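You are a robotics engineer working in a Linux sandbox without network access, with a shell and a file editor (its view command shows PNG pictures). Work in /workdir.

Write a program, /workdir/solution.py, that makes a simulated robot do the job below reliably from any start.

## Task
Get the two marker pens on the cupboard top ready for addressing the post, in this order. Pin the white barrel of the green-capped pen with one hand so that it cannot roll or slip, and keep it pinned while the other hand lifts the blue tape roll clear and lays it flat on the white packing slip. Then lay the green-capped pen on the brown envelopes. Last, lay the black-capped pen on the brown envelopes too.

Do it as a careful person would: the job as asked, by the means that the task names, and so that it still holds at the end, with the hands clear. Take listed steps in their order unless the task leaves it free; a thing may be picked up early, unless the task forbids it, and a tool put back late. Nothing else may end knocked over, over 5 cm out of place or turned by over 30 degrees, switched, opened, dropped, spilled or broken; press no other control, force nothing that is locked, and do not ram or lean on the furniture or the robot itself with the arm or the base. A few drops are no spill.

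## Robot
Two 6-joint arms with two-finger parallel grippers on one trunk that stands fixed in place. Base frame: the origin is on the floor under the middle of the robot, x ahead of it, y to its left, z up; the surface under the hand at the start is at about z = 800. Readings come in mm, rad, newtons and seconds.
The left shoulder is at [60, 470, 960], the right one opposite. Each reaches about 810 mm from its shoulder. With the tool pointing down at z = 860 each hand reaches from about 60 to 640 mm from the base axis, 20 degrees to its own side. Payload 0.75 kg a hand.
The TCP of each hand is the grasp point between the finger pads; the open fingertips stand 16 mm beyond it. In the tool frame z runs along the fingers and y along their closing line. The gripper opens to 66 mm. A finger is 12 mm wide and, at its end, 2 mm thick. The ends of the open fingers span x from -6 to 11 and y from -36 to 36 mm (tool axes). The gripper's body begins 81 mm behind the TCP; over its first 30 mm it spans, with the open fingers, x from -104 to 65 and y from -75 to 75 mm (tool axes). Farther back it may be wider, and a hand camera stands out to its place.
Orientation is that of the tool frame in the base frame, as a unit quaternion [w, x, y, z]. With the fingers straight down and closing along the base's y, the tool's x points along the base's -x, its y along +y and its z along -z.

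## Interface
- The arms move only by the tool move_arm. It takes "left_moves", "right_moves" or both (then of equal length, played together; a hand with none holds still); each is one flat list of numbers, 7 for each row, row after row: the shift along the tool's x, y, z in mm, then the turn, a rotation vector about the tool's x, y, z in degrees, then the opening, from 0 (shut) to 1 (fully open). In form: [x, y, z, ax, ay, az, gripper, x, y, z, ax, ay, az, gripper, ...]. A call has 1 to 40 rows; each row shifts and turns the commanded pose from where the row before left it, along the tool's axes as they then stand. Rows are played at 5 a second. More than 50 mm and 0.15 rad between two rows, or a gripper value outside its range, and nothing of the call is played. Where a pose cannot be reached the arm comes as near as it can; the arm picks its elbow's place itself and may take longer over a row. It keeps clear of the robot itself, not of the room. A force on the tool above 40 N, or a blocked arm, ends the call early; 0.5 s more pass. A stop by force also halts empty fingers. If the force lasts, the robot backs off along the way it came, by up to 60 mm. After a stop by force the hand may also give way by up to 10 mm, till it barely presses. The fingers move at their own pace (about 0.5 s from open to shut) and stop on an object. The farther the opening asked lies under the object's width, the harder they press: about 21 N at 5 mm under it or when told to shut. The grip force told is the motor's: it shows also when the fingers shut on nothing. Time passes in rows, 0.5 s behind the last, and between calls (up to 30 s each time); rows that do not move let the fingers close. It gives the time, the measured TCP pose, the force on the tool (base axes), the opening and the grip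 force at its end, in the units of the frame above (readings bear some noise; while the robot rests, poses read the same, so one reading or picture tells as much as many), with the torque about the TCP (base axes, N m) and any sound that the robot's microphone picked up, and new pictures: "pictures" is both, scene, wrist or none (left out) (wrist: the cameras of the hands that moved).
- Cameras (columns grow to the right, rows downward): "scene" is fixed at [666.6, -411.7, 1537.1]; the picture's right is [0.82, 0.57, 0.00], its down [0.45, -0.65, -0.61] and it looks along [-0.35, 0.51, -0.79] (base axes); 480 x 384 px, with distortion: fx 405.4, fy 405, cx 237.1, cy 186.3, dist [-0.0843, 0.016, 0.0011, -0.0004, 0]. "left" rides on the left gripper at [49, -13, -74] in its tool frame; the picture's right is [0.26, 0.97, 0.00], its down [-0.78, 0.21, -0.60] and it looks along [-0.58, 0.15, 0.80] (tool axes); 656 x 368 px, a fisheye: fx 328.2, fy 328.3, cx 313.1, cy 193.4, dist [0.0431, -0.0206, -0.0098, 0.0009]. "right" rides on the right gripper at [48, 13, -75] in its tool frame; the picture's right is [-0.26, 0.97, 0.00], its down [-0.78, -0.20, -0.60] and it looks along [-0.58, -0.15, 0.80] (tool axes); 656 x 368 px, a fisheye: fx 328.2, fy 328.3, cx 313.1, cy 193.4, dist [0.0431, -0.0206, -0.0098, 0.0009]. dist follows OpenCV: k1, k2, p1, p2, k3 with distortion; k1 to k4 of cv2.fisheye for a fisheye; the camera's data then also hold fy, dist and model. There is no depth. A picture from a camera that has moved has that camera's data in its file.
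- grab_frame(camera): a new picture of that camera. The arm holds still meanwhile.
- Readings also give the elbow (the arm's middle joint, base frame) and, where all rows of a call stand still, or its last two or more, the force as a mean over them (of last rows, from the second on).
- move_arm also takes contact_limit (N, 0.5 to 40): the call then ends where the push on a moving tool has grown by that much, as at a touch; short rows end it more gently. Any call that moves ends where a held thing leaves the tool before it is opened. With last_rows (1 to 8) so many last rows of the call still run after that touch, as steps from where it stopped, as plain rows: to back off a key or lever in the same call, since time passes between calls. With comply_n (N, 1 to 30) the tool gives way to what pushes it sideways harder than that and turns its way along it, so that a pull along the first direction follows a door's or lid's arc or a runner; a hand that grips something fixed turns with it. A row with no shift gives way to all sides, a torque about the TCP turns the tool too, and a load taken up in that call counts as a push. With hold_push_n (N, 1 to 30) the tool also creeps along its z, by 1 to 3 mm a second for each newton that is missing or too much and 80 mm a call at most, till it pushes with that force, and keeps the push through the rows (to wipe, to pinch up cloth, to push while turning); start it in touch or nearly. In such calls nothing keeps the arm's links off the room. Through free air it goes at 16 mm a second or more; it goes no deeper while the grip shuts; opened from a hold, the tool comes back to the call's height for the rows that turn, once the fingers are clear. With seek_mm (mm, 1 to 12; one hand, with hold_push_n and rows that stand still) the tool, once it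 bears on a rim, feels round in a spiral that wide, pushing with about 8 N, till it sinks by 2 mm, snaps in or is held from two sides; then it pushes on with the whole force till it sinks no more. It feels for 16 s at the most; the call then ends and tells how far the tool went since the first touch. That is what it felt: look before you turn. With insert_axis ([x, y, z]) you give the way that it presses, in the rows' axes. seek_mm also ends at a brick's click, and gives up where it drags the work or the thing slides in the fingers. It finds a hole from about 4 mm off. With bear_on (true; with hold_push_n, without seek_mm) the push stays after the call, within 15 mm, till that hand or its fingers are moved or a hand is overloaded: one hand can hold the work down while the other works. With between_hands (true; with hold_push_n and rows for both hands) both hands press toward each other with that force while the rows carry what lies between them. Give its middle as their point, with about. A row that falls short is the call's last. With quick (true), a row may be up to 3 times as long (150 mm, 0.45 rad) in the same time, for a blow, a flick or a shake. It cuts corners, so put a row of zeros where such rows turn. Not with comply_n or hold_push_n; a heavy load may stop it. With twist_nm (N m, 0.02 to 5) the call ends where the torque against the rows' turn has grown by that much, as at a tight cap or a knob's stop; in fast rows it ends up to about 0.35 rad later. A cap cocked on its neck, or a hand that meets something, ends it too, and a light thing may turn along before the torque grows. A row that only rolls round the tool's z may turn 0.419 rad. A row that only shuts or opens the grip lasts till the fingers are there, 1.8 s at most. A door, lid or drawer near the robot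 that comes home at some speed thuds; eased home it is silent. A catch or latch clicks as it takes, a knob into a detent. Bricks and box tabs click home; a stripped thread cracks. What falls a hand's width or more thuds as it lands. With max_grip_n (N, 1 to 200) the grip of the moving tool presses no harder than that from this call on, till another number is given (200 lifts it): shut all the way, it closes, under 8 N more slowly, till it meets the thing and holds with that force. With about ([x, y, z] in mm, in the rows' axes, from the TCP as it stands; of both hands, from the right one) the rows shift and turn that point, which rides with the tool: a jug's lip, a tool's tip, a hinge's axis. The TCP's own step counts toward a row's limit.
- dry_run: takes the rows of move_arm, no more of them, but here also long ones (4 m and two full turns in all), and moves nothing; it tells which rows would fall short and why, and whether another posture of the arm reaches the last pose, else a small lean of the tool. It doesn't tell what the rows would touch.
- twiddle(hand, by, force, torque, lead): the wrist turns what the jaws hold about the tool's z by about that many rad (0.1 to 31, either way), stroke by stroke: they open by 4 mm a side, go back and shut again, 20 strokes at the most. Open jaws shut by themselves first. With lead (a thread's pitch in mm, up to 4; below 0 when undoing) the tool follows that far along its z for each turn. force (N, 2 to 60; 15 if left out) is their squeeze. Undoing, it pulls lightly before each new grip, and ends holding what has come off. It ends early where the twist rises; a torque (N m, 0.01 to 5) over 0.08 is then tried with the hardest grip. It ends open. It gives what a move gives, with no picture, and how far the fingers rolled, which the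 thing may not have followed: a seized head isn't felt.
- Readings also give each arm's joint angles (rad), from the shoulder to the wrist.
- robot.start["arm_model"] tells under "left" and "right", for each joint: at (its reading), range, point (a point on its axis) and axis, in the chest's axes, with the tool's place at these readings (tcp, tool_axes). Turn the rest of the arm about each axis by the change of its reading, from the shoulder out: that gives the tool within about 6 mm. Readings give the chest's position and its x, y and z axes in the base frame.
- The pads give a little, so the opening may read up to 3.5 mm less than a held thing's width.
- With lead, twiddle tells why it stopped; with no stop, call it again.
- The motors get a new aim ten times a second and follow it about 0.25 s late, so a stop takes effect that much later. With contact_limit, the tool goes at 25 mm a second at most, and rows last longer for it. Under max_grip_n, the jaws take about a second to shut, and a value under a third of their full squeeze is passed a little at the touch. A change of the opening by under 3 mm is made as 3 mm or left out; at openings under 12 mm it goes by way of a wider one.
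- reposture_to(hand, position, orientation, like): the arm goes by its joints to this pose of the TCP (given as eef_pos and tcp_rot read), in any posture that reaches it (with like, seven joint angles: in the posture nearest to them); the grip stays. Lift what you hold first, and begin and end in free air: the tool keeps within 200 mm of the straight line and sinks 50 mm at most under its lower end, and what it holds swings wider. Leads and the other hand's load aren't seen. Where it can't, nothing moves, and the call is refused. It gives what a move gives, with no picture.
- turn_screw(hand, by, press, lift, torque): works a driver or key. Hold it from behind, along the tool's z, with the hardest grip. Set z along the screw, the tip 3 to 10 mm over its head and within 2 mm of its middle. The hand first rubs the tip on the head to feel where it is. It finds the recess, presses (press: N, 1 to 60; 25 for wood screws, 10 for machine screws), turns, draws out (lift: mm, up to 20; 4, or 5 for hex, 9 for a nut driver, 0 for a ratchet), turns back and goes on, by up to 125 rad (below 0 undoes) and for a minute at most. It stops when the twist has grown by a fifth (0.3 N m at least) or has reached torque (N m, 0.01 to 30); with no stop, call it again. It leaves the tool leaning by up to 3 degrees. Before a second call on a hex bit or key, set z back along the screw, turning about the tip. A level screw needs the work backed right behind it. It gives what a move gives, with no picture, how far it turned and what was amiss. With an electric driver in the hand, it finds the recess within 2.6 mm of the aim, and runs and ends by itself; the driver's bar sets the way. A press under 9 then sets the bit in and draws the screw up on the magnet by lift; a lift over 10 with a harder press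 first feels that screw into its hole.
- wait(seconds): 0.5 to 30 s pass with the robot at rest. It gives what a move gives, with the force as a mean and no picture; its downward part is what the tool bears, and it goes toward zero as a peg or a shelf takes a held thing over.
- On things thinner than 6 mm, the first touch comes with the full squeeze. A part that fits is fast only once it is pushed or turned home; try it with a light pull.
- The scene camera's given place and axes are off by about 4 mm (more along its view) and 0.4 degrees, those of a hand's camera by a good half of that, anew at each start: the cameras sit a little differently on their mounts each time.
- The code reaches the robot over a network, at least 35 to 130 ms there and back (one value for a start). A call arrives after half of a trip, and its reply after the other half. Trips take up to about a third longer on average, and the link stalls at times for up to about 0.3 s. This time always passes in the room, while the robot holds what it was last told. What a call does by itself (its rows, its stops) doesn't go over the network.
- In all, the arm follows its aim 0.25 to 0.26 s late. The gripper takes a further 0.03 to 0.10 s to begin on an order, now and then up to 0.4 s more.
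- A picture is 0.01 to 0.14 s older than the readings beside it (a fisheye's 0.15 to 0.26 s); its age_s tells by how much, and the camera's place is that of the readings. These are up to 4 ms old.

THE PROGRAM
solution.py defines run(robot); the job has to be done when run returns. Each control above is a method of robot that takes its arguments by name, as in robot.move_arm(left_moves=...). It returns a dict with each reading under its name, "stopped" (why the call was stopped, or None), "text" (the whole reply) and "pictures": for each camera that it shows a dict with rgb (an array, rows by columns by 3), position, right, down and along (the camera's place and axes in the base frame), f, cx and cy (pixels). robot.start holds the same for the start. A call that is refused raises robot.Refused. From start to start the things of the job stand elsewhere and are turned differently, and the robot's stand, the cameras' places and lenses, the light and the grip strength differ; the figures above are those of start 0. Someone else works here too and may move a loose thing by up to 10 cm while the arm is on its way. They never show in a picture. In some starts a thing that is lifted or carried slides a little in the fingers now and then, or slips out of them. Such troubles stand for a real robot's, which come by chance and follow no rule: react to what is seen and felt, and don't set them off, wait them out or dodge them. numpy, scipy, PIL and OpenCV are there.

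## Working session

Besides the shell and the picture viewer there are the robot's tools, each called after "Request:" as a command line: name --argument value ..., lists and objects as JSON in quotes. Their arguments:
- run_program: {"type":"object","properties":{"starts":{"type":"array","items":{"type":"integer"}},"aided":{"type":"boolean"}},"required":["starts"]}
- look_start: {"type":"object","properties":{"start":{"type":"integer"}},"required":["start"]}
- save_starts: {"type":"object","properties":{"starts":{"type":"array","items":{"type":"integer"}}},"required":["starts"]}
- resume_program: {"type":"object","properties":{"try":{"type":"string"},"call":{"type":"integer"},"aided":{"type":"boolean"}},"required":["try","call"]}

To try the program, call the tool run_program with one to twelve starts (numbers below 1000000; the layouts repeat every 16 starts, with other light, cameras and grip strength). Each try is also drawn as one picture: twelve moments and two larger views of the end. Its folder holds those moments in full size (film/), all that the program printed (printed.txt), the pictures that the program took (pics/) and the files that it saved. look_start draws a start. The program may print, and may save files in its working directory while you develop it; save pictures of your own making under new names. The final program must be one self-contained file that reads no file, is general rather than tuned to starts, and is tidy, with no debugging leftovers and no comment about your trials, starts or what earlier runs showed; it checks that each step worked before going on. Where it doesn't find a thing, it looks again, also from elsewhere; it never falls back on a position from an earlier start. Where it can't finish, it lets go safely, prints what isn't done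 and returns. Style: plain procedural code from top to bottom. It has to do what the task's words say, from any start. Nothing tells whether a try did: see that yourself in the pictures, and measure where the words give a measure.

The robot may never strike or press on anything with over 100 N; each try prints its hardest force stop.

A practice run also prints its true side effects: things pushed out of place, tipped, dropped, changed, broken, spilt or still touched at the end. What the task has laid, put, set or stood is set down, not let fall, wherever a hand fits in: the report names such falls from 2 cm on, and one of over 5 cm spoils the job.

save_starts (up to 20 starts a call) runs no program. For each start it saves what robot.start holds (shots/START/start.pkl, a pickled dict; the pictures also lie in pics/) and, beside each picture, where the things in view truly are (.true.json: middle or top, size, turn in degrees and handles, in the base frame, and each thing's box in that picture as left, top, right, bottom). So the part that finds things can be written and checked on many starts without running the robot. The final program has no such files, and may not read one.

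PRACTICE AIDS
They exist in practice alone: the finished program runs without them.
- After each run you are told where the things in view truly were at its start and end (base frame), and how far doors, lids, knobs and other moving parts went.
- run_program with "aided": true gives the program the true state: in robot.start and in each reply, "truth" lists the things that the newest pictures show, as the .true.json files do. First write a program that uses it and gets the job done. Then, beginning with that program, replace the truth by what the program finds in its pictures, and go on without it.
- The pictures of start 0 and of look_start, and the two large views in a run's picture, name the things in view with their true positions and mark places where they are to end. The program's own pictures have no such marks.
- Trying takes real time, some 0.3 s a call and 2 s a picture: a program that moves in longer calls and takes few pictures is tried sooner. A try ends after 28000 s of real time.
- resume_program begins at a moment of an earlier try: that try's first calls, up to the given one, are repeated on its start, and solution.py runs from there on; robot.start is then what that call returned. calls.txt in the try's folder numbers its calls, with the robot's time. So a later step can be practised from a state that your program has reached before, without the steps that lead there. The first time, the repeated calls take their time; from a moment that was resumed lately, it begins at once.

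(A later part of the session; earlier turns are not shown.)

Request:
run_program --starts '[0,1,9,10,12,11]'

```text
start 0: the program ran to its end; ended at 360 s after 264 calls; force stops 0; side effects: none; picture: runs/009_start0/film.png
truly, at the start (base frame, mm): marker pen middle [400.0, 39.0, 809.0], turned 90.0 degrees; masking tape middle [401.0, 98.0, 822.0], turned -89.0 degrees; packing slip middle [554.0, 229.0, 800.0], turned 1.0 degrees; bundle of envelopes middle [429.0, -128.0, 807.0], turned -7.0 degrees; marker pen middle [619.0, -43.0, 809.0], turned 101.0 degrees; sponge middle [440.0, -300.0, 816.0]; right packing cupboard door middle [307.0, -153.0, 640.0], turned to 0.0 degrees (shut 0.0, open 108.0); packing tape roll middle [720.0, 356.0, 872.0], turned -90.0 degrees; packing tape roll middle [720.0, 356.0, 824.0], turned -90.0 degrees; spray bottle trigger middle [680.0, -303.0, 1025.0], turned to -0.0 degrees (shut 0.0, open 20.0); left packing cupboard door middle [307.0, 393.0, 640.0], turned to 0.0 degrees (shut 0.0, open 108.0); spray bottle middle [680.0, -340.0, 935.0], turned -90.0 degrees; packing tape roll middle [720.0, 468.0, 872.0], turned -90.0 degrees
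truly, at the end (base frame, mm): marker pen middle [435.0, -148.0, 823.0], turned 170.0 degrees; masking tape middle [553.0, 237.0, 813.0], turned -30.0 degrees; packing slip middle [554.0, 229.0, 800.0], turned 1.0 degrees; bundle of envelopes middle [429.0, -128.0, 807.0], turned -7.0 degrees; marker pen middle [442.0, -99.0, 823.0], turned -9.0 degrees; sponge middle [440.0, -300.0, 816.0]; right packing cupboard door middle [307.0, -153.0, 640.0], turned to 0.0 degrees (shut 0.0, open 108.0); left packing cupboard door middle [307.0, 393.0, 640.0], turned to 0.0 degrees (shut 0.0, open 108.0)
truly, parts that move: right packing cupboard door turns from 0 (shut) to 108 (open) degrees: 0 at the start, 0 to 0 on the way, 0 at the end; spray bottle trigger turns from 0 (shut) to 20 (open) degrees: -0 at the start, -0 to -0 on the way, -0 at the end; left packing cupboard door turns from 0 (shut) to 108 (open) degrees: 0 at the start, 0 to 0 on the way, 0 at the end
Done: pin the green-capped pen
Done: lay the tape roll on the packing slip
Done: lay the green-capped pen on the envelopes
Done: lay the black-capped pen on the envelopes

start 1: the program ran to its end; ended at 212 s after 179 calls; force stops 0; side effects: none; picture: runs/009_start1/film.png
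truly, at the start (base frame, mm): marker pen middle [450.0, 89.0, 809.0], turned 90.0 degrees; masking tape middle [451.0, 148.0, 822.0], turned -89.0 degrees; packing slip middle [557.0, 381.0, 800.0], turned 127.0 degrees; bundle of envelopes middle [510.0, -100.0, 807.0], turned 0.0 degrees; marker pen middle [602.0, 55.0, 809.0], turned -91.0 degrees; sponge middle [490.0, -250.0, 816.0]; right packing cupboard door middle [357.0, -103.0, 640.0], turned to 0.0 degrees (shut 0.0, open 108.0); packing tape roll middle [770.0, 406.0, 872.0], turned -90.0 degrees; packing tape roll middle [770.0, 406.0, 824.0], turned -90.0 degrees; spray bottle trigger middle [730.0, -253.0, 1025.0], turned to -0.0 degrees (shut 0.0, open 20.0); left packing cupboard door middle [357.0, 443.0, 640.0], turned to 0.0 degrees (shut 0.0, open 108.0); packing tape roll middle [770.0, 518.0, 872.0], turned -90.0 degrees
truly, at the end (base frame, mm): marker pen middle [454.0, 94.0, 809.0], turned 90.0 degrees; masking tape middle [556.0, 381.0, 813.0], turned -14.0 degrees; packing slip middle [557.0, 381.0, 800.0], turned 127.0 degrees; bundle of envelopes middle [510.0, -100.0, 807.0], turned 0.0 degrees; marker pen middle [602.0, 55.0, 809.0], turned -91.0 degrees; right packing cupboard door middle [357.0, -103.0, 640.0], turned to 0.0 degrees (shut 0.0, open 108.0); sponge middle [490.0, -250.0, 816.0]; spray bottle trigger middle [730.0, -253.0, 1025.0], turned to -0.0 degrees (shut 0.0, open 20.0); spray bottle middle [730.0, -290.0, 935.0], turned -90.0 degrees; left packing cupboard door middle [357.0, 443.0, 640.0], turned to 0.0 degrees (shut 0.0, open 108.0)
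truly, parts that move: right packing cupboard door turns from 0 (shut) to 108 (open) degrees: 0 at the start, 0 to 0 on the way, 0 at the end; spray bottle trigger turns from 0 (shut) to 20 (open) degrees: -0 at the start, -0 to -0 on the way, -0 at the end; left packing cupboard door turns from 0 (shut) to 108 (open) degrees: 0 at the start, 0 to 0 on the way, 0 at the end
Done: pin the green-capped pen
Not done: lay the tape roll on the packing slip; lay the green-capped pen on the envelopes; lay the black-capped pen on the envelopes. Reason: the left arm is blocked.
The left hand could not be taken away: the left arm is blocked
The right hand could not be taken away: the right arm is blocked

start 9: the program ran to its end; ended at 412 s after 305 calls; force stops 0; side effects: none; picture: runs/009_start9/film.png
truly, at the start (base frame, mm): marker pen middle [450.0, -111.0, 809.0], turned 90.0 degrees; masking tape middle [451.0, -52.0, 822.0], turned -89.0 degrees; packing slip middle [463.0, 152.0, 800.0], turned -20.0 degrees; bundle of envelopes middle [500.0, -291.0, 807.0], turned -169.0 degrees; marker pen middle [707.0, -172.0, 809.0], turned -21.0 degrees; sponge middle [490.0, -450.0, 816.0]; left packing cupboard door middle [357.0, 243.0, 640.0], turned to 0.0 degrees (shut 0.0, open 108.0); right packing cupboard door middle [357.0, -303.0, 640.0], turned to 0.0 degrees (shut 0.0, open 108.0); spray bottle trigger middle [730.0, -453.0, 1025.0], turned to -0.0 degrees (shut 0.0, open 20.0)
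truly, at the end (base frame, mm): marker pen middle [487.0, -267.0, 823.0], turned 10.0 degrees; masking tape middle [460.0, 151.0, 813.0], turned -91.0 degrees; packing slip middle [458.0, 149.0, 800.0], turned -20.0 degrees; bundle of envelopes middle [499.0, -292.0, 807.0], turned -169.0 degrees; marker pen middle [508.0, -306.0, 823.0], turned 2.0 degrees; left packing cupboard door middle [357.0, 243.0, 640.0], turned to 0.0 degrees (shut 0.0, open 108.0); right packing cupboard door middle [357.0, -303.0, 640.0], turned to 0.0 degrees (shut 0.0, open 108.0); sponge middle [490.0, -450.0, 816.0]
truly, parts that move: left packing cupboard door turns from 0 (shut) to 108 (open) degrees: 0 at the start, 0 to 0 on the way, 0 at the end; right packing cupboard door turns from 0 (shut) to 108 (open) degrees: 0 at the start, 0 to 0 on the way, 0 at the end; spray bottle trigger turns from 0 (shut) to 20 (open) degrees: -0 at the start, -0 to -0 on the way, -0 at the end
Done: pin the green-capped pen
Done: lay the tape roll on the packing slip
Done: lay the green-capped pen on the envelopes
Done: lay the black-capped pen on the envelopes

start 10: the program ran to its end; ended at 516 s after 380 calls; force stops 0; side effects: none; picture: runs/009_start10/film.png
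truly, at the start (base frame, mm): marker pen middle [450.0, -111.0, 809.0], turned 90.0 degrees; masking tape middle [451.0, -52.0, 822.0], turned -89.0 degrees; packing slip middle [553.0, 216.0, 800.0], turned 107.0 degrees; bundle of envelopes middle [499.0, -303.0, 807.0], turned -171.0 degrees; marker pen middle [679.0, -133.0, 809.0], turned 51.0 degrees; sponge middle [490.0, -450.0, 816.0]; left packing cupboard door middle [357.0, 243.0, 640.0], turned to 0.0 degrees (shut 0.0, open 108.0); right packing cupboard door middle [357.0, -303.0, 640.0], turned to 0.0 degrees (shut 0.0, open 108.0); spray bottle trigger middle [730.0, -453.0, 1025.0], turned to -0.0 degrees (shut 0.0, open 20.0)
truly, at the end (base frame, mm): marker pen middle [498.0, -321.0, 824.0], turned 6.0 degrees; masking tape middle [554.0, 221.0, 813.0], turned -60.0 degrees; packing slip middle [554.0, 215.0, 800.0], turned 107.0 degrees; bundle of envelopes middle [493.0, -307.0, 807.0], turned -170.0 degrees; marker pen middle [480.0, -307.0, 824.0], turned 7.0 degrees; left packing cupboard door middle [357.0, 243.0, 640.0], turned to 0.0 degrees (shut 0.0, open 108.0); sponge middle [490.0, -450.0, 816.0]; right packing cupboard door middle [357.0, -303.0, 640.0], turned to 0.0 degrees (shut 0.0, open 108.0)
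truly, parts that move: left packing cupboard door turns from 0 (shut) to 108 (open) degrees: 0 at the start, 0 to 0 on the way, 0 at the end; right packing cupboard door turns from 0 (shut) to 108 (open) degrees: 0 at the start, 0 to 0 on the way, 0 at the end; spray bottle trigger turns from 0 (shut) to 20 (open) degrees: -0 at the start, -0 to -0 on the way, -0 at the end
Done: pin the green-capped pen
Done: lay the tape roll on the packing slip
Done: lay the green-capped pen on the envelopes
Done: lay the black-capped pen on the envelopes

start 12: the program ran to its end; ended at 851 s after 531 calls; force stops 0; side effects: none; picture: runs/009_start12/film.png
truly, at the start (base frame, mm): marker pen middle [400.0, 39.0, 809.0], turned 90.0 degrees; masking tape middle [401.0, 98.0, 822.0], turned -89.0 degrees; packing slip middle [415.0, 260.0, 800.0], turned 153.0 degrees; bundle of envelopes middle [557.0, -100.0, 807.0], turned 101.0 degrees; marker pen middle [601.0, 124.0, 809.0], turned -159.0 degrees; sponge middle [440.0, -300.0, 816.0]; packing tape roll middle [720.0, 356.0, 872.0], turned -90.0 degrees; packing tape roll middle [720.0, 356.0, 824.0], turned -90.0 degrees; left packing cupboard door middle [307.0, 393.0, 640.0], turned to 0.0 degrees (shut 0.0, open 108.0); packing tape roll middle [720.0, 468.0, 872.0], turned -90.0 degrees; right packing cupboard door middle [307.0, -153.0, 640.0], turned to 0.0 degrees (shut 0.0, open 108.0); packing tape roll middle [720.0, 468.0, 824.0], turned -90.0 degrees
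truly, at the end (base frame, mm): marker pen middle [535.0, -110.0, 823.0], turned 95.0 degrees; masking tape middle [414.0, 269.0, 813.0], turned -88.0 degrees; packing slip middle [415.0, 263.0, 800.0], turned 153.0 degrees; bundle of envelopes middle [556.0, -100.0, 807.0], turned 101.0 degrees; marker pen middle [588.0, -97.0, 823.0], turned 100.0 degrees; sponge middle [440.0, -300.0, 816.0]; right packing cupboard door middle [307.0, -153.0, 640.0], turned to 0.0 degrees (shut 0.0, open 108.0); left packing cupboard door middle [307.0, 393.0, 640.0], turned to 0.0 degrees (shut 0.0, open 108.0)
truly, parts that move: left packing cupboard door turns from 0 (shut) to 108 (open) degrees: 0 at the start, 0 to 0 on the way, 0 at the end; right packing cupboard door turns from 0 (shut) to 108 (open) degrees: 0 at the start, 0 to 0 on the way, 0 at the end; spray bottle trigger turns from 0 (shut) to 20 (open) degrees: -0 at the start, -0 to -0 on the way, -0 at the end
Done: pin the green-capped pen
The tape roll slipped out of the fingers.
Done: lay the tape roll on the packing slip
Done: lay the green-capped pen on the envelopes
The black-capped pen slipped out of the fingers.
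Done: lay the black-capped pen on the envelopes

start 11: the program ran to its end; ended at 459 s after 337 calls; force stops 0; side effects: none; picture: runs/009_start11/film.png
truly, at the start (base frame, mm): marker pen middle [400.0, -11.0, 809.0], turned 90.0 degrees; masking tape middle [401.0, 48.0, 822.0], turned -89.0 degrees; packing slip middle [521.0, 252.0, 800.0], turned 67.0 degrees; bundle of envelopes middle [536.0, -141.0, 807.0], turned -108.0 degrees; marker pen middle [534.0, 60.0, 809.0], turned -63.0 degrees; sponge middle [440.0, -350.0, 816.0]
truly, at the end (base frame, mm): marker pen middle [517.0, -136.0, 823.0], turned 73.0 degrees; masking tape middle [522.0, 252.0, 813.0], turned -57.0 degrees; packing slip middle [520.0, 252.0, 800.0], turned 68.0 degrees; bundle of envelopes middle [536.0, -141.0, 807.0], turned -108.0 degrees; marker pen middle [554.0, -150.0, 823.0], turned -108.0 degrees; sponge middle [440.0, -350.0, 816.0]; right packing cupboard door middle [307.0, -203.0, 640.0], turned to 0.0 degrees (shut 0.0, open 108.0); left packing cupboard door middle [307.0, 343.0, 640.0], turned to 0.0 degrees (shut 0.0, open 108.0)
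truly, parts that move: left packing cupboard door turns from 0 (shut) to 108 (open) degrees: 0 at the start, 0 to 0 on the way, 0 at the end; right packing cupboard door turns from 0 (shut) to 108 (open) degrees: 0 at the start, 0 to 0 on the way, 0 at the end; spray bottle trigger turns from 0 (shut) to 20 (open) degrees: -0 at the start, -0 to -0 on the way, -0 at the end
Done: pin the green-capped pen
Done: lay the tape roll on the packing slip
Done: lay the green-capped pen on the envelopes
Done: lay the black-capped pen on the envelopes
```

```bash
cd /workdir/runs && cat > ../dev/tr.sh <<'E'
#!/bin/bash
# tr.sh RUN [from] [to] : compact trace
cat /workdir/runs/$1/trace.txt | grep -v "^ *snap\|plan_move ns" | sed 's/(-8.0,4.0,16.0)//; s/pic //; s/ R -> / > /; s/((.*)) ->/->/; s/> None/>/; s/, /,/g' | cut -c1-170 | sed -n "${2:-1},${3:-999}p"
E
chmod +x ../dev/tr.sh; ../dev/tr.sh 009_start1 36
```

```text
} pin_green_pen -> 
lay_tape  {
 plan_move left tape -> (1.2,[left off47 turn-90 pitch0 slant[105,0] <[560,374,812] y180>])  (0s)
 take tape [left off47 turn-90 pitch0 slant[105,0] <[560,374,812] y180>] {
  travel left [494,168,926] > @[491.9,168.6,927.9] [15,0,0] F[-18,12,-5] w66.0 t61 #42
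  search tape [456,144,822] 170.0  -> <[462,156,816] y0 s0.90> 
  fit tape <[462,156,816] y0 s0.90> -> <[464,157,821] y0 a0.90 l8> 
  creep left [449,203,854] > True @[449.7,202.4,854.9] [15,-3,-8] F[3,-1,5] w66.0 t68 #50
   search tape [464,157,821] 22.0 [-1,9,19] (0.0) -> <[456,155,821] y0 s0.70> 
   fit tape <[456,155,821] y0 s0.70> -> <[454,155,822] y0 a0.92 l9> 
  confirm left tape -> True 
  creep left [440,200,843] > True @[440.9,203.1,841.5] [15,-4,-8] F[8,-4,2] w46.0 t70 #52
  creep left [440,200,825] > True @[438.2,200.6,823.5] [15,-4,-8] F[-11,7,1] w46.0 t72 #55
  grip left 0 -> @[438.6,200.2,823.0] [15,-4,-8] F[0,0,6] w15.2 t74 #56
 } take -> True 
 calibrate <[456,144,822] y0 s0.84> <[454,155,822] y0 a0.92 l9> -> 
 bring tape [left off47 turn-90 pitch0 slant[105,0] <[560,374,812] y180>] slip {
  creep left [439,200,869] > True @[438.6,200.3,867.8] [15,-4,-8] F[-1,0,-9] w15.2 t81 #63
  carry left [511,382,869] > True @[511.6,382.3,885.0] [90,0,0] F[-17,2,-1] w15.2 t88 #67
  has_moved slip {
   search slip [558,385,800] 130.0 (0.0) -> <[560,375,800] y308 s0.23> 
  } has_moved -> False 
  creep left [511,382,836] > True @[510.2,380.3,836.6] [90,-1,0] F[2,0,4] w15.2 t94 #74
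  press_down left 2 -> 823.4 @[510.8,380.2,823.4] [90,-1,0] F[3,0,7] w15.2 t103 #76
  grip left 32.0 -> @[508.8,380.6,823.4] [90,0,0] F[-4,-1,0] w32.4 t106 #78
  creep left [511,380,853] > True @[510.5,380.0,853.1] [90,-1,0] F[0,1,-9] w32.4 t110 #83
 } bring -> True 
 travel left [545,428,916] > @[545.7,428.8,919.8] [90,-1,-1] F[-3,-1,3] w66.0 t114 #86
 search tape [558,385,812] 170.0  -> <[554,383,804] y0 s0.96> 
 fit tape <[554,383,804] y0 s0.96> -> <[554,387,812] y0 a0.93 l2> 
  search slip [558,385,800] 30.0  [2,2,2] -> <[554,391,804] y128 s0.12> 
  search slip [558,385,800] 130.0  -> <[654,463,804] y128 s0.16> 
 slip_under_tape -> 
 find slip [558,385,800] {
  travel left [230,200,1020] > @[228.1,198.8,1020.3] [180,0,0] F[-7,9,-7] w66.0 t120 #90
  search slip [558,385,800] 220.0 (0.0) -> <[560,375,800] y308 s0.26> 
  travel left [453,376,953] > @[454.5,376.9,952.6] [170,-17,0] F[14,-4,0] w66.0 t126 #95
  search slip [558,385,800] 220.0  -> <[528,387,804] y36 s0.22> 
  search slip [558,385,800] 220.0 (0.0) -> <[560,375,800] y308 s0.28> 
  travel left [491,330,943] > @[491.7,329.5,943.1] [165,-22,0] F[-11,5,-1] w66.0 t130 #99
  search slip [558,385,800] 220.0  -> <[742,293,816] y84 s0.22> 
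  search slip [558,385,800] 220.0 (0.0) -> <[560,375,800] y308 s0.27> 
  travel left [493,428,943] > @[492.0,429.0,943.3] [178,-22,0] F[15,-3,-1] w66.0 t134 #103
  search slip [558,385,800] 220.0  -> <[602,385,792] y40 s0.14> 
  search slip [558,385,800] 220.0 (0.0) -> <[560,375,800] y308 s0.27> 
  travel left [368,325,972] > @[366.0,325.7,972.5] [159,-4,0] F[12,-5,2] w66.0 t139 #108
  search slip [558,385,800] 220.0  -> <[402,337,816] y180 s0.21> 
  search slip [558,385,800] 220.0 (0.0) -> <[560,375,800] y308 s0.24> 
  travel left [371,428,972] > @[369.2,423.4,972.3] [176,-4,0] F[14,-2,2] w66.0 t142 #111
  search slip None 220.0  -> <[426,412,792] y0 s0.22> 
  search slip None 220.0 (0.0) -> <[560,374,800] y308 s0.26> 
  travel left [494,228,943] > @[492.9,223.7,940.4] [153,-21,0] F[7,-5,4] w66.0 t150 #116
  search slip None 220.0  -> <[796,110,816] y176 s0.19> 
  search slip None 220.0 (0.0) -> <[560,374,800] y308 s0.25> 
  travel left [370,218,972] > @[367.7,219.1,970.6] [144,-3,0] F[7,-6,-5] w66.0 t156 #120
  search slip None 220.0  -> <[744,-262,816] y84 s0.23> 
  search slip None 220.0 (0.0) -> <[560,374,800] y308 s0.26> 
  travel left [500,122,943] > @[499.4,121.1,940.3] [144,-22,0] F[16,-14,0] w66.0 t165 #126
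  search slip None 220.0  -> <[544,76,804] y356 s0.21> 
  search slip None 220.0 (0.0) -> <[560,374,800] y308 s0.27> 
  travel left [507,11,943] > @[508.4,30.4,963.7] [138,-24,0] F[-17,17,-5] w66.0 t172 #132
  search slip None 220.0  -> <[750,-250,816] y88 s0.19> 
  search slip None 220.0 (0.0) -> <[560,374,800] y308 s0.27> 
withdraw  {
 press_down right 2 -> 818.3 @[454.3,49.6,818.3] [94,31,-1] F[8,7,8] w15.6 t183 #143
 grip right 32.0 -> @[453.6,48.1,815.1] [94,31,0] F[0,1,5] w31.6 t185 #145
 creep right [454,50,848] > False @[453.5,48.1,815.1] [94,31,0] F[-1,2,5] w32.0 t209 #175
} withdraw -> 
```

```bash
cd /workdir/runs && ../dev/tr.sh 009_start10 | sed -n '/lay_pen black/,$p'
```

```text
lay_pen black {
 plan_move right black -> (9.5,[right off-55 turn180 pitch-20 slant[0,6] <[509,-321,823] y12>])  (2s)
 plan_move left black -> (inf,None)  (1s)
 plan_move right black -> (5.3,[right off0 turn180 pitch-39 slant[0,6] <[448,-146,809] y80>])  (1s)
 take black [right off0 turn180 pitch-39 slant[0,6] <[448,-146,809] y80>] {
  travel right [595,-184,885] > @[592.1,-180.4,883.7] [229,-38,6] F[-13,-5,2] w65.5 t291 #214
  search black [675,-123,809] 170.0  -> <[675,-141,825] y48 s0.89> 
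  fit black <[675,-141,825] y48 s0.89> -> <[682,-140,817] y49 a0.69> 
  creep right [676,-144,851] > True @[675.9,-145.4,848.1] [229,-39,6] F[13,6,2] w65.5 t297 #218
   search black [682,-140,809] 22.0 [-10,0,10] (0.9) -> <[690,-120,809] y49 s0.68> 
   fit black <[690,-120,809] y49 s0.68> -> <[691,-122,803] y51 a0.62> 
  confirm right black -> True 
  creep right [686,-126,839] > True @[685.8,-124.5,839.0] [231,-39,6] F[-30,-14,2] w45.6 t300 #222
  press_down right 2 -> 823.2 @[687.9,-123.1,823.2] [231,-40,6] F[-12,-7,6] w45.6 t309 #224
  creep right [686,-126,844] > True @[686.3,-127.0,841.2] [231,-39,6] F[34,15,-5] w45.6 t314 #230
  creep right [686,-126,828] > True @[687.1,-125.5,828.2] [231,-40,6] F[9,4,4] w45.6 t319 #236
  grip right 0 -> @[687.1,-125.8,828.0] [231,-39,6] F[-13,-6,3] w15.2 t321 #237
 } take -> True 
 bring black [right off0 turn180 pitch-39 slant[0,6] <[448,-146,809] y80>] {
  creep right [687,-126,874] > True @[688.4,-124.9,874.4] [231,-40,6] F[33,15,-4] w15.2 t329 #245
  carry right [447,-151,874] > True @[446.7,-152.0,884.7] [260,-39,0] F[8,5,-7] w15.2 t335 #249
  creep right [447,-151,834] > True @[447.4,-151.3,832.9] [260,-39,0] F[2,1,5] w15.2 t342 #257
  press_down right 2 -> 825.7 @[448.4,-150.1,825.7] [260,-39,0] F[0,-1,8] w15.2 t351 #259
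  grip right 32.0 -> @[445.6,-151.8,824.3] [260,-39,0] F[-6,-2,2] w32.4 t354 #261
  creep right [448,-150,856] > True @[448.6,-151.5,853.3] [259,-39,0] F[-2,-1,-9] w32.4 t358 #266
 } bring -> True 
 plan_move right black -> (3.0,[right off0 turn180 pitch-20 slant[0,0] <[509,-321,823] y12>])  (4s)
 take black [right off0 turn180 pitch-20 slant[0,0] <[509,-321,823] y12>] {
  travel right [422,-218,892] > @[422.2,-218.2,893.3] [260,-20,0] F[13,7,-4] w65.9 t364 #269
  search black [448,-146,809] 170.0  -> <[444,-160,813] y80 s0.77> 
  fit black <[444,-160,813] y80 s0.77> -> <[441,-162,811] y80 a0.61> 
  creep right [441,-163,850] > True @[440.9,-163.6,849.2] [259,-20,0] F[2,0,5] w65.9 t373 #276
   search black [441,-162,809] 22.0 [-10,0,10] (1.4) -> <[449,-142,799] y80 s0.69> 
   fit black <[449,-142,799] y80 s0.69> -> <[451,-147,799] y82 a0.67> 
  confirm right black -> True 
  creep right [451,-148,838] > True @[448.1,-150.9,838.5] [261,-20,0] F[-13,-9,2] w46.0 t374 #278
  press_down right 2 -> 819.5 @[451.1,-147.6,819.5] [261,-20,0] F[-1,-2,9] w45.6 t383 #280
  creep right [451,-148,840] > True @[452.0,-147.7,837.4] [262,-20,0] F[7,5,-6] w46.0 t387 #284
  creep right [451,-148,824] > True @[451.0,-148.1,823.8] [261,-20,0] F[3,1,5] w46.0 t392 #289
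  grip right 0 -> @[451.7,-147.5,823.6] [261,-20,0] F[4,2,6] w15.6 t393 #290
 } take -> True 
 bring black [right off0 turn180 pitch-20 slant[0,0] <[509,-321,823] y12>] envelopes {
  creep right [452,-148,870] > True @[451.3,-147.7,866.9] [262,-20,0] F[-2,0,-9] w15.6 t400 #297
  carry right [508,-322,870] > True @[506.3,-323.6,875.8] [192,-20,0] F[1,0,-8] w15.6 t406 #301
  has_moved envelopes {
   search envelopes [505,-301,807] 130.0 (0.0) -> <[487,-295,807] y8 s0.68> 
  } has_moved -> True 
  carry right [496,-307,870] > True @[495.3,-305.8,876.0] [188,-20,0] F[12,4,-5] w15.6 t409 #306
  has_moved envelopes {
   search envelopes [494,-286,807] 130.0 (0.0) -> <[488,-294,807] y8 s0.57> 
  } has_moved -> False 
  creep right [496,-307,848] > True @[493.9,-306.8,847.1] [188,-20,0] F[-5,-2,2] w15.6 t414 #312
  press_down right 2 -> 837.6 @[496.9,-306.2,837.6] [188,-20,0] F[3,1,8] w15.6 t423 #314
  grip right 32.0 -> @[494.9,-307.0,836.9] [188,-20,0] F[1,0,1] w31.6 t425 #316
  creep right [497,-306,868] > True @[496.4,-306.6,866.7] [188,-20,0] F[-1,-1,-9] w31.6 t430 #321
 } bring -> True 
 check_envelopes right black {
  travel right [379,-286,895] > @[384.8,-286.8,900.2] [188,-21,0] F[11,7,-1] w65.5 t433 #323
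  search envelopes [494,-286,807] 170.0  -> <[498,-304,799] y12 s0.47> 
  search green [472,-280,823] 120.0  -> <[472,-250,825] y12 s0.85> 
  fit green <[472,-250,825] y12 s0.85> -> <[466,-251,825] y14 a0.86> 
  search black [501,-324,823] 120.0  -> <[479,-304,825] y8 s0.91> 
  fit black <[479,-304,825] y8 s0.91> -> <[479,-304,819] y8 a0.36> 
 } check_envelopes -> 
 rests_on_envelopes black -> True 
} lay_pen -> 
rests_on_envelopes green -> False 
lay_pen green {
 plan_move right green -> (21.2,[right off-30 turn180 pitch0 slant[0,12] <[490,-338,823] y12>])  (2s)
 plan_move left green -> (inf,None)  (1s)
 plan_move right green -> (10.3,[right off0 turn180 pitch0 slant[0,12] <[448,-111,809] y0>])  (5s)
 take green [right off-30 turn180 pitch0 slant[0,12] <[490,-338,823] y12>] {
  travel right [417,-228,908] > @[415.9,-227.5,908.4] [194,0,12] F[-13,-9,-2] w65.5 t448 #326
  search green [466,-251,809] 170.0  -> <[476,-249,825] y12 s0.95> 
  fit green <[476,-249,825] y12 s0.95> -> <[477,-252,818] y14 a0.79> 
  creep right [450,-256,865] > True @[450.6,-256.9,865.2] [194,0,12] F[3,2,5] w65.5 t454 #331
   search green [477,-252,823] 22.0 [4,14,24] (0.2) -> <[477,-254,823] y14 s0.87> 
   fit green <[477,-254,823] y14 s0.87> -> <[476,-253,823] y14 a0.82> 
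  confirm right green -> True 
  creep right [448,-257,853] > True @[447.9,-255.7,853.1] [193,0,12] F[2,2,6] w31.6 t456 #334
  press_down right 2 -> 825.5 @[447.7,-255.8,825.5] [193,0,12] F[1,1,7] w31.6 t470 #337
  creep right [448,-257,846] > True @[449.3,-256.3,843.7] [193,0,12] F[1,3,-8] w31.6 t474 #341
  creep right [448,-257,830] > True @[447.5,-257.5,829.7] [194,0,12] F[-3,-2,3] w31.6 t477 #345
  grip right 0 -> @[447.2,-258.3,828.9] [194,1,12] F[-3,-2,5] w15.6 t479 #346
 } take -> True 
 bring green [right off-30 turn180 pitch0 slant[0,12] <[490,-338,823] y12>] envelopes {
  creep right [447,-258,861] > True @[447.6,-258.2,858.3] [194,0,12] F[1,1,-7] w15.6 t483 #351
  carry right [463,-344,861] > True @[463.2,-345.3,864.9] [192,0,0] F[11,2,-4] w15.6 t487 #355
  has_moved envelopes {
   search envelopes [498,-304,807] 130.0 (0.0) -> <[486,-296,807] y8 s0.72> 
  } has_moved -> True 
  carry right [470,-322,861] > True @[470.4,-320.6,876.6] [188,0,0] F[-15,-5,-1] w15.6 t491 #360
  has_moved envelopes {
   search envelopes [493,-286,807] 130.0 (0.0) -> <[487,-296,807] y8 s0.71> 
  } has_moved -> False 
  creep right [470,-322,846] > True @[471.0,-321.8,847.0] [188,0,0] F[-1,-3,6] w15.6 t496 #366
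  press_down right 2 -> 847.0 @[470.8,-322.2,847.0] [188,0,0] F[0,0,6] w15.6 t500 #367
  grip right 32.0 -> @[468.5,-323.0,847.6] [188,1,0] F[2,0,1] w31.6 t502 #369
  creep right [471,-322,877] > True @[470.9,-322.3,875.9] [188,0,0] F[-1,0,-9] w31.6 t507 #374
 } bring -> True 
 check_envelopes right green {
  travel right [415,-282,928] > @[420.1,-281.7,933.1] [187,-1,0] F[15,6,-2] w65.5 t509 #376
  search envelopes [493,-286,807] 170.0  -> <[497,-300,799] y12 s0.62> 
  search green [501,-332,823] 120.0  -> <[495,-314,825] y8 s0.94> 
  fit green <[495,-314,825] y8 s0.94> -> <[494,-314,824] y8 a0.78> 
  search black [478,-301,823] 120.0  -> <[476,-299,825] y8 s0.94> 
  fit black <[476,-299,825] y8 s0.94> -> <[477,-299,820] y8 a0.64> 
 } check_envelopes -> 
 rests_on_envelopes green -> True 
} lay_pen -> 
withdraw  {
 travel right [230,-200,1020] > @[228.7,-198.4,1022.5] [180,0,0] F[6,12,3] w65.5 t516 #380
} withdraw -> 
```

```bash
cd /workdir/runs && for k in 0 1 9 10 11 12; do echo "== $k"; ../dev/tr.sh 009_start$k | grep -A1 "^ *calibrate\|has_moved.*{\|^ *bring\|press_down\|confirm" | grep "calibrate\|search\|press_down\|bring.*{" | cut -c1-120; done | head -170
```

```text
== 0
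  press_down right 2 -> 819.2 @[399.6,-2.8,819.2] [95,21,0] F[6,6,8] w46.2 t37 #26
 press_down right 4 bear_on=True -> 822.3 @[399.0,-3.8,822.3] [95,20,0] F[-2,-3,10] w15.6 t52 #38
 calibrate <[400,104,822] y0 s0.89> <[401,104,812] y0 a0.92 l10> -> 
 bring tape [left off47 turn-90 pitch0 slant[105,0] <[554,240,812] y135>] slip {
   search slip [555,240,800] 130.0 (0.0) -> <[555,240,800] y0 s0.36> 
  press_down left 2 -> 822.8 @[508.7,248.8,822.8] [75,0,0] F[1,-1,6] w15.3 t129 #103
  press_down right 2 -> 818.9 @[395.6,39.5,818.9] [96,10,0] F[-2,-4,6] w46.2 t179 #140
 bring green [right off0 turn0 pitch10 slant[0,0] <[430,-147,823] y172>] envelopes {
   search envelopes [433,-126,807] 130.0 (0.0) -> <[431,-126,807] y172 s0.47> 
  press_down right 2 -> 838.1 @[435.4,-148.4,838.1] [172,10,0] F[-4,-3,7] w15.6 t220 #173
  press_down right 2 -> 825.0 @[619.0,-120.5,825.0] [263,-30,6] F[6,2,7] w54.7 t298 #215
 bring black [right off-15 turn180 pitch-30 slant[-20,6] <[425,-96,823] y356>] envelopes {
   search envelopes [423,-122,807] 130.0 (0.0) -> <[431,-126,807] y172 s0.73> 
   search envelopes [433,-126,807] 130.0 (0.0) -> <[433,-126,807] y172 s0.65> 
  press_down right 2 -> 836.0 @[418.5,-101.6,836.0] [172,-30,0] F[1,0,9] w15.6 t344 #253
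== 1
  press_down right 2 -> 815.0 @[453.0,46.6,815.0] [94,30,0] F[-8,-10,7] w45.6 t36 #26
 press_down right 4 bear_on=True -> 818.5 @[453.8,47.4,818.5] [94,31,-1] F[-8,-8,9] w15.6 t53 #39
 calibrate <[456,144,822] y0 s0.84> <[454,155,822] y0 a0.92 l9> -> 
 bring tape [left off47 turn-90 pitch0 slant[105,0] <[560,374,812] y180>] slip {
   search slip [558,385,800] 130.0 (0.0) -> <[560,375,800] y308 s0.23> 
  press_down left 2 -> 823.4 @[510.8,380.2,823.4] [90,-1,0] F[3,0,7] w15.2 t103 #76
 press_down right 2 -> 818.3 @[454.3,49.6,818.3] [94,31,-1] F[8,7,8] w15.6 t183 #143
== 9
  press_down right 2 -> 815.9 @[448.7,-151.7,815.9] [94,20,0] F[-1,-2,7] w45.6 t34 #23
 press_down right 4 bear_on=True -> 820.5 @[448.4,-152.0,820.5] [93,20,0] F[-5,-3,9] w15.7 t49 #34
 calibrate <[460,-48,822] y0 s0.87> <[454,-49,823] y0 a0.88 l15> -> 
 bring tape [left off47 turn90 pitch-20 slant[60,0] <[470,154,812] y60>] slip {
   search slip [464,153,800] 130.0 (0.0) -> <[472,155,800] y340 s0.19> 
  press_down left 2 -> 819.1 @[487.3,195.0,819.1] [150,-20,0] F[3,-1,8] w17.4 t108 #87
 calibrate <[460,-48,822] y0 s0.87> <[456,147,814] y0 a0.93 l4> -> 
 bring tape [left off47 turn-90 pitch0 slant[0,0] <[459,150,812] y0>] slip {
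   search slip [459,150,800] 130.0 (0.0) -> <[465,152,800] y340 s0.26> 
  press_down left 2 -> 820.9 @[506.9,151.9,820.9] [270,0,0] F[-2,2,7] w17.3 t183 #152
  press_down right 2 -> 817.7 @[448.5,-99.6,817.7] [273,-20,0] F[-2,-2,8] w45.1 t237 #186
 bring green [right off0 turn180 pitch-20 slant[0,0] <[499,-265,823] y12>] envelopes {
   search envelopes [504,-285,807] 130.0 (0.0) -> <[510,-283,807] y12 s0.65> 
  press_down right 2 -> 832.4 @[498.3,-265.7,832.4] [192,-20,0] F[1,0,10] w15.7 t276 #216
  press_down right 2 -> 815.2 @[608.9,-170.3,815.2] [348,20,0] F[-8,-5,8] w51.0 t345 #253
 bring black [right off0 turn0 pitch20 slant[10,0] <[500,-316,823] y4>] envelopes {
   search envelopes [496,-295,807] 130.0 (0.0) -> <[510,-285,807] y12 s0.73> 
   search envelopes [503,-286,807] 130.0 (0.0) -> <[509,-284,807] y12 s0.74> 
  press_down right 2 -> 830.8 @[503.1,-306.7,830.8] [364,20,0] F[1,1,8] w15.7 t388 #290
== 10
  press_down right 2 -> 817.2 @[451.7,-152.2,817.2] [92,20,0] F[-1,-1,8] w45.6 t34 #25
 press_down right 4 bear_on=True -> 820.2 @[451.6,-150.9,820.2] [92,20,0] F[-8,-6,8] w15.6 t49 #36
 calibrate <[448,-46,822] y0 s0.83> <[455,-37,816] y0 a0.92 l8> -> 
 bring tape [left off47 turn-90 pitch20 slant[75,0] <[550,216,812] y105>] slip {
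   search slip [557,225,800] 130.0 (0.0) -> <[567,223,800] y284 s0.31> 
  press_down left 2 -> 822.0 @[540.0,269.1,822.0] [15,20,0] F[1,-2,7] w15.6 t104 #80
  press_down right 2 -> 819.5 @[454.0,-93.8,819.5] [273,-20,0] F[0,-1,7] w45.2 t162 #118
 bring green [right off0 turn180 pitch-20 slant[0,0] <[496,-262,823] y8>] envelopes {
   search envelopes [499,-283,807] 130.0 (0.0) -> <[491,-291,807] y8 s0.62> 
  press_down right 2 -> 836.2 @[495.4,-261.3,836.2] [188,-21,0] F[0,-1,8] w15.6 t201 #150
  press_down right 2 -> 832.7 @[488.6,-261.6,832.7] [188,-20,0] F[0,0,8] w31.6 t233 #172
 bring green [right off0 turn180 pitch-20 slant[0,0] <[495,-278,823] y12>] None {
  press_down right 2 -> 836.9 @[494.9,-279.0,836.9] [192,-20,0] F[-2,-1,7] w15.6 t266 #200
  press_down right 2 -> 823.2 @[687.9,-123.1,823.2] [231,-40,6] F[-12,-7,6] w45.6 t309 #224
 bring black [right off0 turn180 pitch-39 slant[0,6] <[448,-146,809] y80>] {
  press_down right 2 -> 825.7 @[448.4,-150.1,825.7] [260,-39,0] F[0,-1,8] w15.2 t351 #259
  press_down right 2 -> 819.5 @[451.1,-147.6,819.5] [261,-20,0] F[-1,-2,9] w45.6 t383 #280
 bring black [right off0 turn180 pitch-20 slant[0,0] <[509,-321,823] y12>] envelopes {
   search envelopes [505,-301,807] 130.0 (0.0) -> <[487,-295,807] y8 s0.68> 
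   search envelopes [494,-286,807] 130.0 (0.0) -> <[488,-294,807] y8 s0.57> 
  press_down right 2 -> 837.6 @[496.9,-306.2,837.6] [188,-20,0] F[3,1,8] w15.6 t423 #314
  press_down right 2 -> 825.5 @[447.7,-255.8,825.5] [193,0,12] F[1,1,7] w31.6 t470 #337
 bring green [right off-30 turn180 pitch0 slant[0,12] <[490,-338,823] y12>] envelopes {
   search envelopes [498,-304,807] 130.0 (0.0) -> <[486,-296,807] y8 s0.72> 
   search envelopes [493,-286,807] 130.0 (0.0) -> <[487,-296,807] y8 s0.71> 
  press_down right 2 -> 847.0 @[470.8,-322.2,847.0] [188,0,0] F[0,0,6] w15.6 t500 #367
== 11
  press_down right 2 -> 817.9 @[396.4,-62.9,817.9] [91,20,0] F[2,1,9] w46.1 t34 #24
 press_down right 4 bear_on=True -> 822.0 @[397.1,-60.2,822.0] [90,21,-1] F[-1,0,8] w15.7 t50 #36
 calibrate <[394,44,822] y0 s0.69> <[400,43,820] y0 a0.92 l11> -> 
 bring tape [left off47 turn-90 pitch0 slant[90,0] <[514,248,812] y120>] slip {
   search slip [520,247,800] 130.0 (0.0) -> <[516,249,800] y68 s0.42> 
  press_down left 2 -> 818.5 @[495.7,285.3,818.5] [30,0,0] F[-1,1,6] w17.5 t101 #74
 calibrate <[394,44,822] y0 s0.69> <[521,247,811] y0 a0.93 l3> -> 
 bring tape [left off47 turn-90 pitch0 slant[120,0] <[520,247,812] y120>] slip {
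   search slip [520,247,800] 130.0 (0.0) -> <[514,249,800] y68 s0.41> 
  press_down left 2 -> 820.7 @[495.6,286.4,820.7] [30,0,0] F[-1,-1,7] w17.5 t174 #133
  press_down right 2 -> 817.8 @[394.1,-13.7,817.8] [91,20,0] F[-4,-5,7] w45.7 t222 #168
 bring green [right off0 turn0 pitch20 slant[0,0] <[516,-137,823] y72>] envelopes {
   search envelopes [536,-143,807] 130.0 (0.0) -> <[530,-141,807] y72 s0.79> 
  press_down right 2 -> 833.3 @[515.0,-142.4,833.3] [72,20,0] F[2,1,6] w15.5 t260 #199
  press_down left 2 -> 820.1 @[538.6,50.2,820.1] [115,-30,0] F[-7,6,7] w45.7 t311 #227
 bring black [left off0 turn180 pitch-30 slant[0,0] <[395,-55,809] y300>] {
  press_down left 2 -> 822.4 @[394.4,-54.2,822.4] [120,-31,0] F[-1,1,6] w15.5 t354 #262
  press_down right 2 -> 819.1 @[400.3,-51.6,819.1] [122,20,0] F[5,4,7] w45.5 t397 #290
 bring black [right off0 turn180 pitch20 slant[0,0] <[557,-151,823] y252>] envelopes {
   search envelopes [532,-143,807] 130.0 (0.0) -> <[528,-141,807] y72 s0.69> 
  press_down right 2 -> 834.1 @[555.2,-156.7,834.1] [72,21,0] F[4,2,7] w15.5 t437 #322
== 12
  press_down right 2 -> 813.3 @[402.7,-2.5,813.3] [93,20,0] F[4,3,9] w45.8 t38 #26
 press_down right 4 bear_on=True -> 816.3 @[401.6,-1.0,816.3] [93,21,0] F[1,1,10] w15.8 t55 #38
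 calibrate <[404,108,822] y0 s0.90> <[404,98,820] y0 a0.92 l11> -> 
 bring tape [left off47 turn-90 pitch0 slant[90,0] <[416,276,812] y120>] slip {
 calibrate <[404,108,822] y0 s0.90> <[419,129,821] y0 a0.89 l10> -> 
 bring tape [left off47 turn90 pitch0 slant[45,0] <[416,266,812] y45>] slip {
   search slip [416,266,800] 130.0 (0.0) -> <[418,278,800] y152 s0.48> 
  press_down left 2 -> 818.8 @[450.9,296.7,818.8] [135,0,0] F[0,0,7] w15.7 t144 #108
  press_down right 2 -> 813.3 @[406.5,41.3,813.3] [92,20,0] F[3,3,8] w45.4 t199 #149
 bring green [right off0 turn0 pitch20 slant[0,0] <[534,-106,823] y100>] envelopes {
   search envelopes [560,-102,807] 130.0 (0.0) -> <[558,-92,807] y100 s0.52> 
  press_down right 2 -> 829.5 @[533.0,-111.4,829.5] [100,20,-12] F[1,1,9] w15.7 t240 #182
  press_down left 2 -> 817.3 @[597.0,117.5,817.3] [10,29,0] F[2,-4,8] w51.4 t300 #212
 bring black [left off0 turn180 pitch29 slant[-10,0] <[398,-30,809] y160>] {
  press_down left 2 -> 820.4 @[391.9,-28.2,820.4] [-20,29,0] F[-2,5,8] w15.7 t346 #248
  press_down right 2 -> 816.4 @[396.9,-23.4,816.4] [345,10,0] F[-2,-4,7] w46.2 t407 #274
 bring black [right off0 turn180 pitch10 slant[0,0] <[398,-100,809] y160>] {
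  press_down right 2 -> 820.9 @[395.8,-98.9,820.9] [340,11,0] F[3,5,8] w15.7 t448 #306
  press_down right 2 -> 816.9 @[424.0,-173.2,816.9] [348,10,0] F[-4,-4,9] w45.9 t554 #345
 bring black [right off0 turn180 pitch10 slant[0,0] <[398,-100,809] y160>] {
  press_down right 2 -> 819.6 @[393.3,-95.9,819.6] [340,10,0] F[-1,-1,7] w15.7 t593 #376
  press_down right 2 -> 814.2 @[428.7,-117.6,814.2] [159,10,0] F[4,4,7] w45.6 t644 #398
 bring black [right off-30 turn0 pitch10 slant[0,0] <[584,-99,823] y104>] envelopes {
  press_down right 2 -> 814.0 @[443.4,-104.1,814.0] [152,10,0] F[-4,-4,7] w46.2 t708 #435
 bring black [right off0 turn0 pitch10 slant[0,0] <[398,-100,809] y140>] {
  press_down right 2 -> 818.7 @[401.6,-102.1,818.7] [140,10,0] F[3,3,7] w15.7 t746 #466
  press_down right 2 -> 813.8 @[421.8,-123.3,813.8] [138,10,0] F[-1,-2,9] w46.1 t791 #487
 bring black [right off-30 turn0 pitch10 slant[0,0] <[584,-99,823] y104>] envelopes {
   search envelopes [564,-104,807] 130.0 (0.0) -> <[558,-92,807] y100 s0.40> 
  press_down right 2 -> 831.9 @[591.8,-131.3,831.9] [104,10,-12] F[-8,-5,6] w15.7 t829 #516
```

```bash
cd /workdir/runs && ls 009_start1/pics | grep png | tr '\n' ' '; echo; ls 009_start10/pics | grep png| tr '\n' ' '; ls 009_start1/film; tail -60 009_start1/calls.txt | head -30
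```

```text
000_left.png 000_right.png 000_scene.png 008_scene.png 009_scene.png 010_scene.png 011_scene.png 012_scene.png 017_right.png 025_right.png 052_left.png 061_left.png 082_scene.png 105_left.png 110_scene.png 115_left.png 116_scene.png 119_left.png 120_scene.png 123_left.png 124_scene.png 128_left.png 129_scene.png 131_left.png 132_scene.png 136_left.png 137_scene.png 140_left.png 141_scene.png 146_left.png 147_scene.png 152_left.png 153_scene.png 
000_left.png 000_right.png 000_scene.png 006_scene.png 007_scene.png 008_scene.png 009_scene.png 010_scene.png 015_right.png 023_right.png 048_left.png 058_left.png 085_scene.png 109_left.png 129_right.png 135_right.png 168_scene.png 189_right.png 191_right.png 198_right.png 244_right.png 249_right.png 253_right.png 307_right.png 315_right.png 341_scene.png 346_scene.png 364_right.png 367_right.png 373_right.png 398_scene.png 403_scene.png 419_right.png 00_0s.png
01_8s.png
02_17s.png
03_43s.png
04_59s.png
05_82s.png
06_94s.png
07_120s.png
08_131s.png
09_153s.png
10_175s.png
11_212s.png
120 156.3 s move_arm
121 156.4 s grab_frame
122 159.2 s grab_frame
123 160.9 s move_arm
124 162.3 s move_arm
125 163.8 s move_arm
126 164.6 s move_arm
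127 164.6 s grab_frame
128 167.4 s grab_frame
129 170.0 s move_arm
130 170.7 s move_arm
131 171.5 s move_arm
132 172.3 s move_arm
133 172.4 s grab_frame
134 175.1 s grab_frame
135 176.8 s move_arm
136 177.6 s move_arm
137 178.4 s move_arm
138 179.2 s move_arm
139 179.9 s move_arm
140 180.7 s move_arm
141 181.5 s move_arm
142 182.3 s move_arm
143 183.1 s move_arm
144 183.8 s move_arm
145 185.4 s move_arm
146 186.2 s move_arm
147 186.9 s move_arm
148 187.7 s move_arm
149 188.5 s move_arm
```

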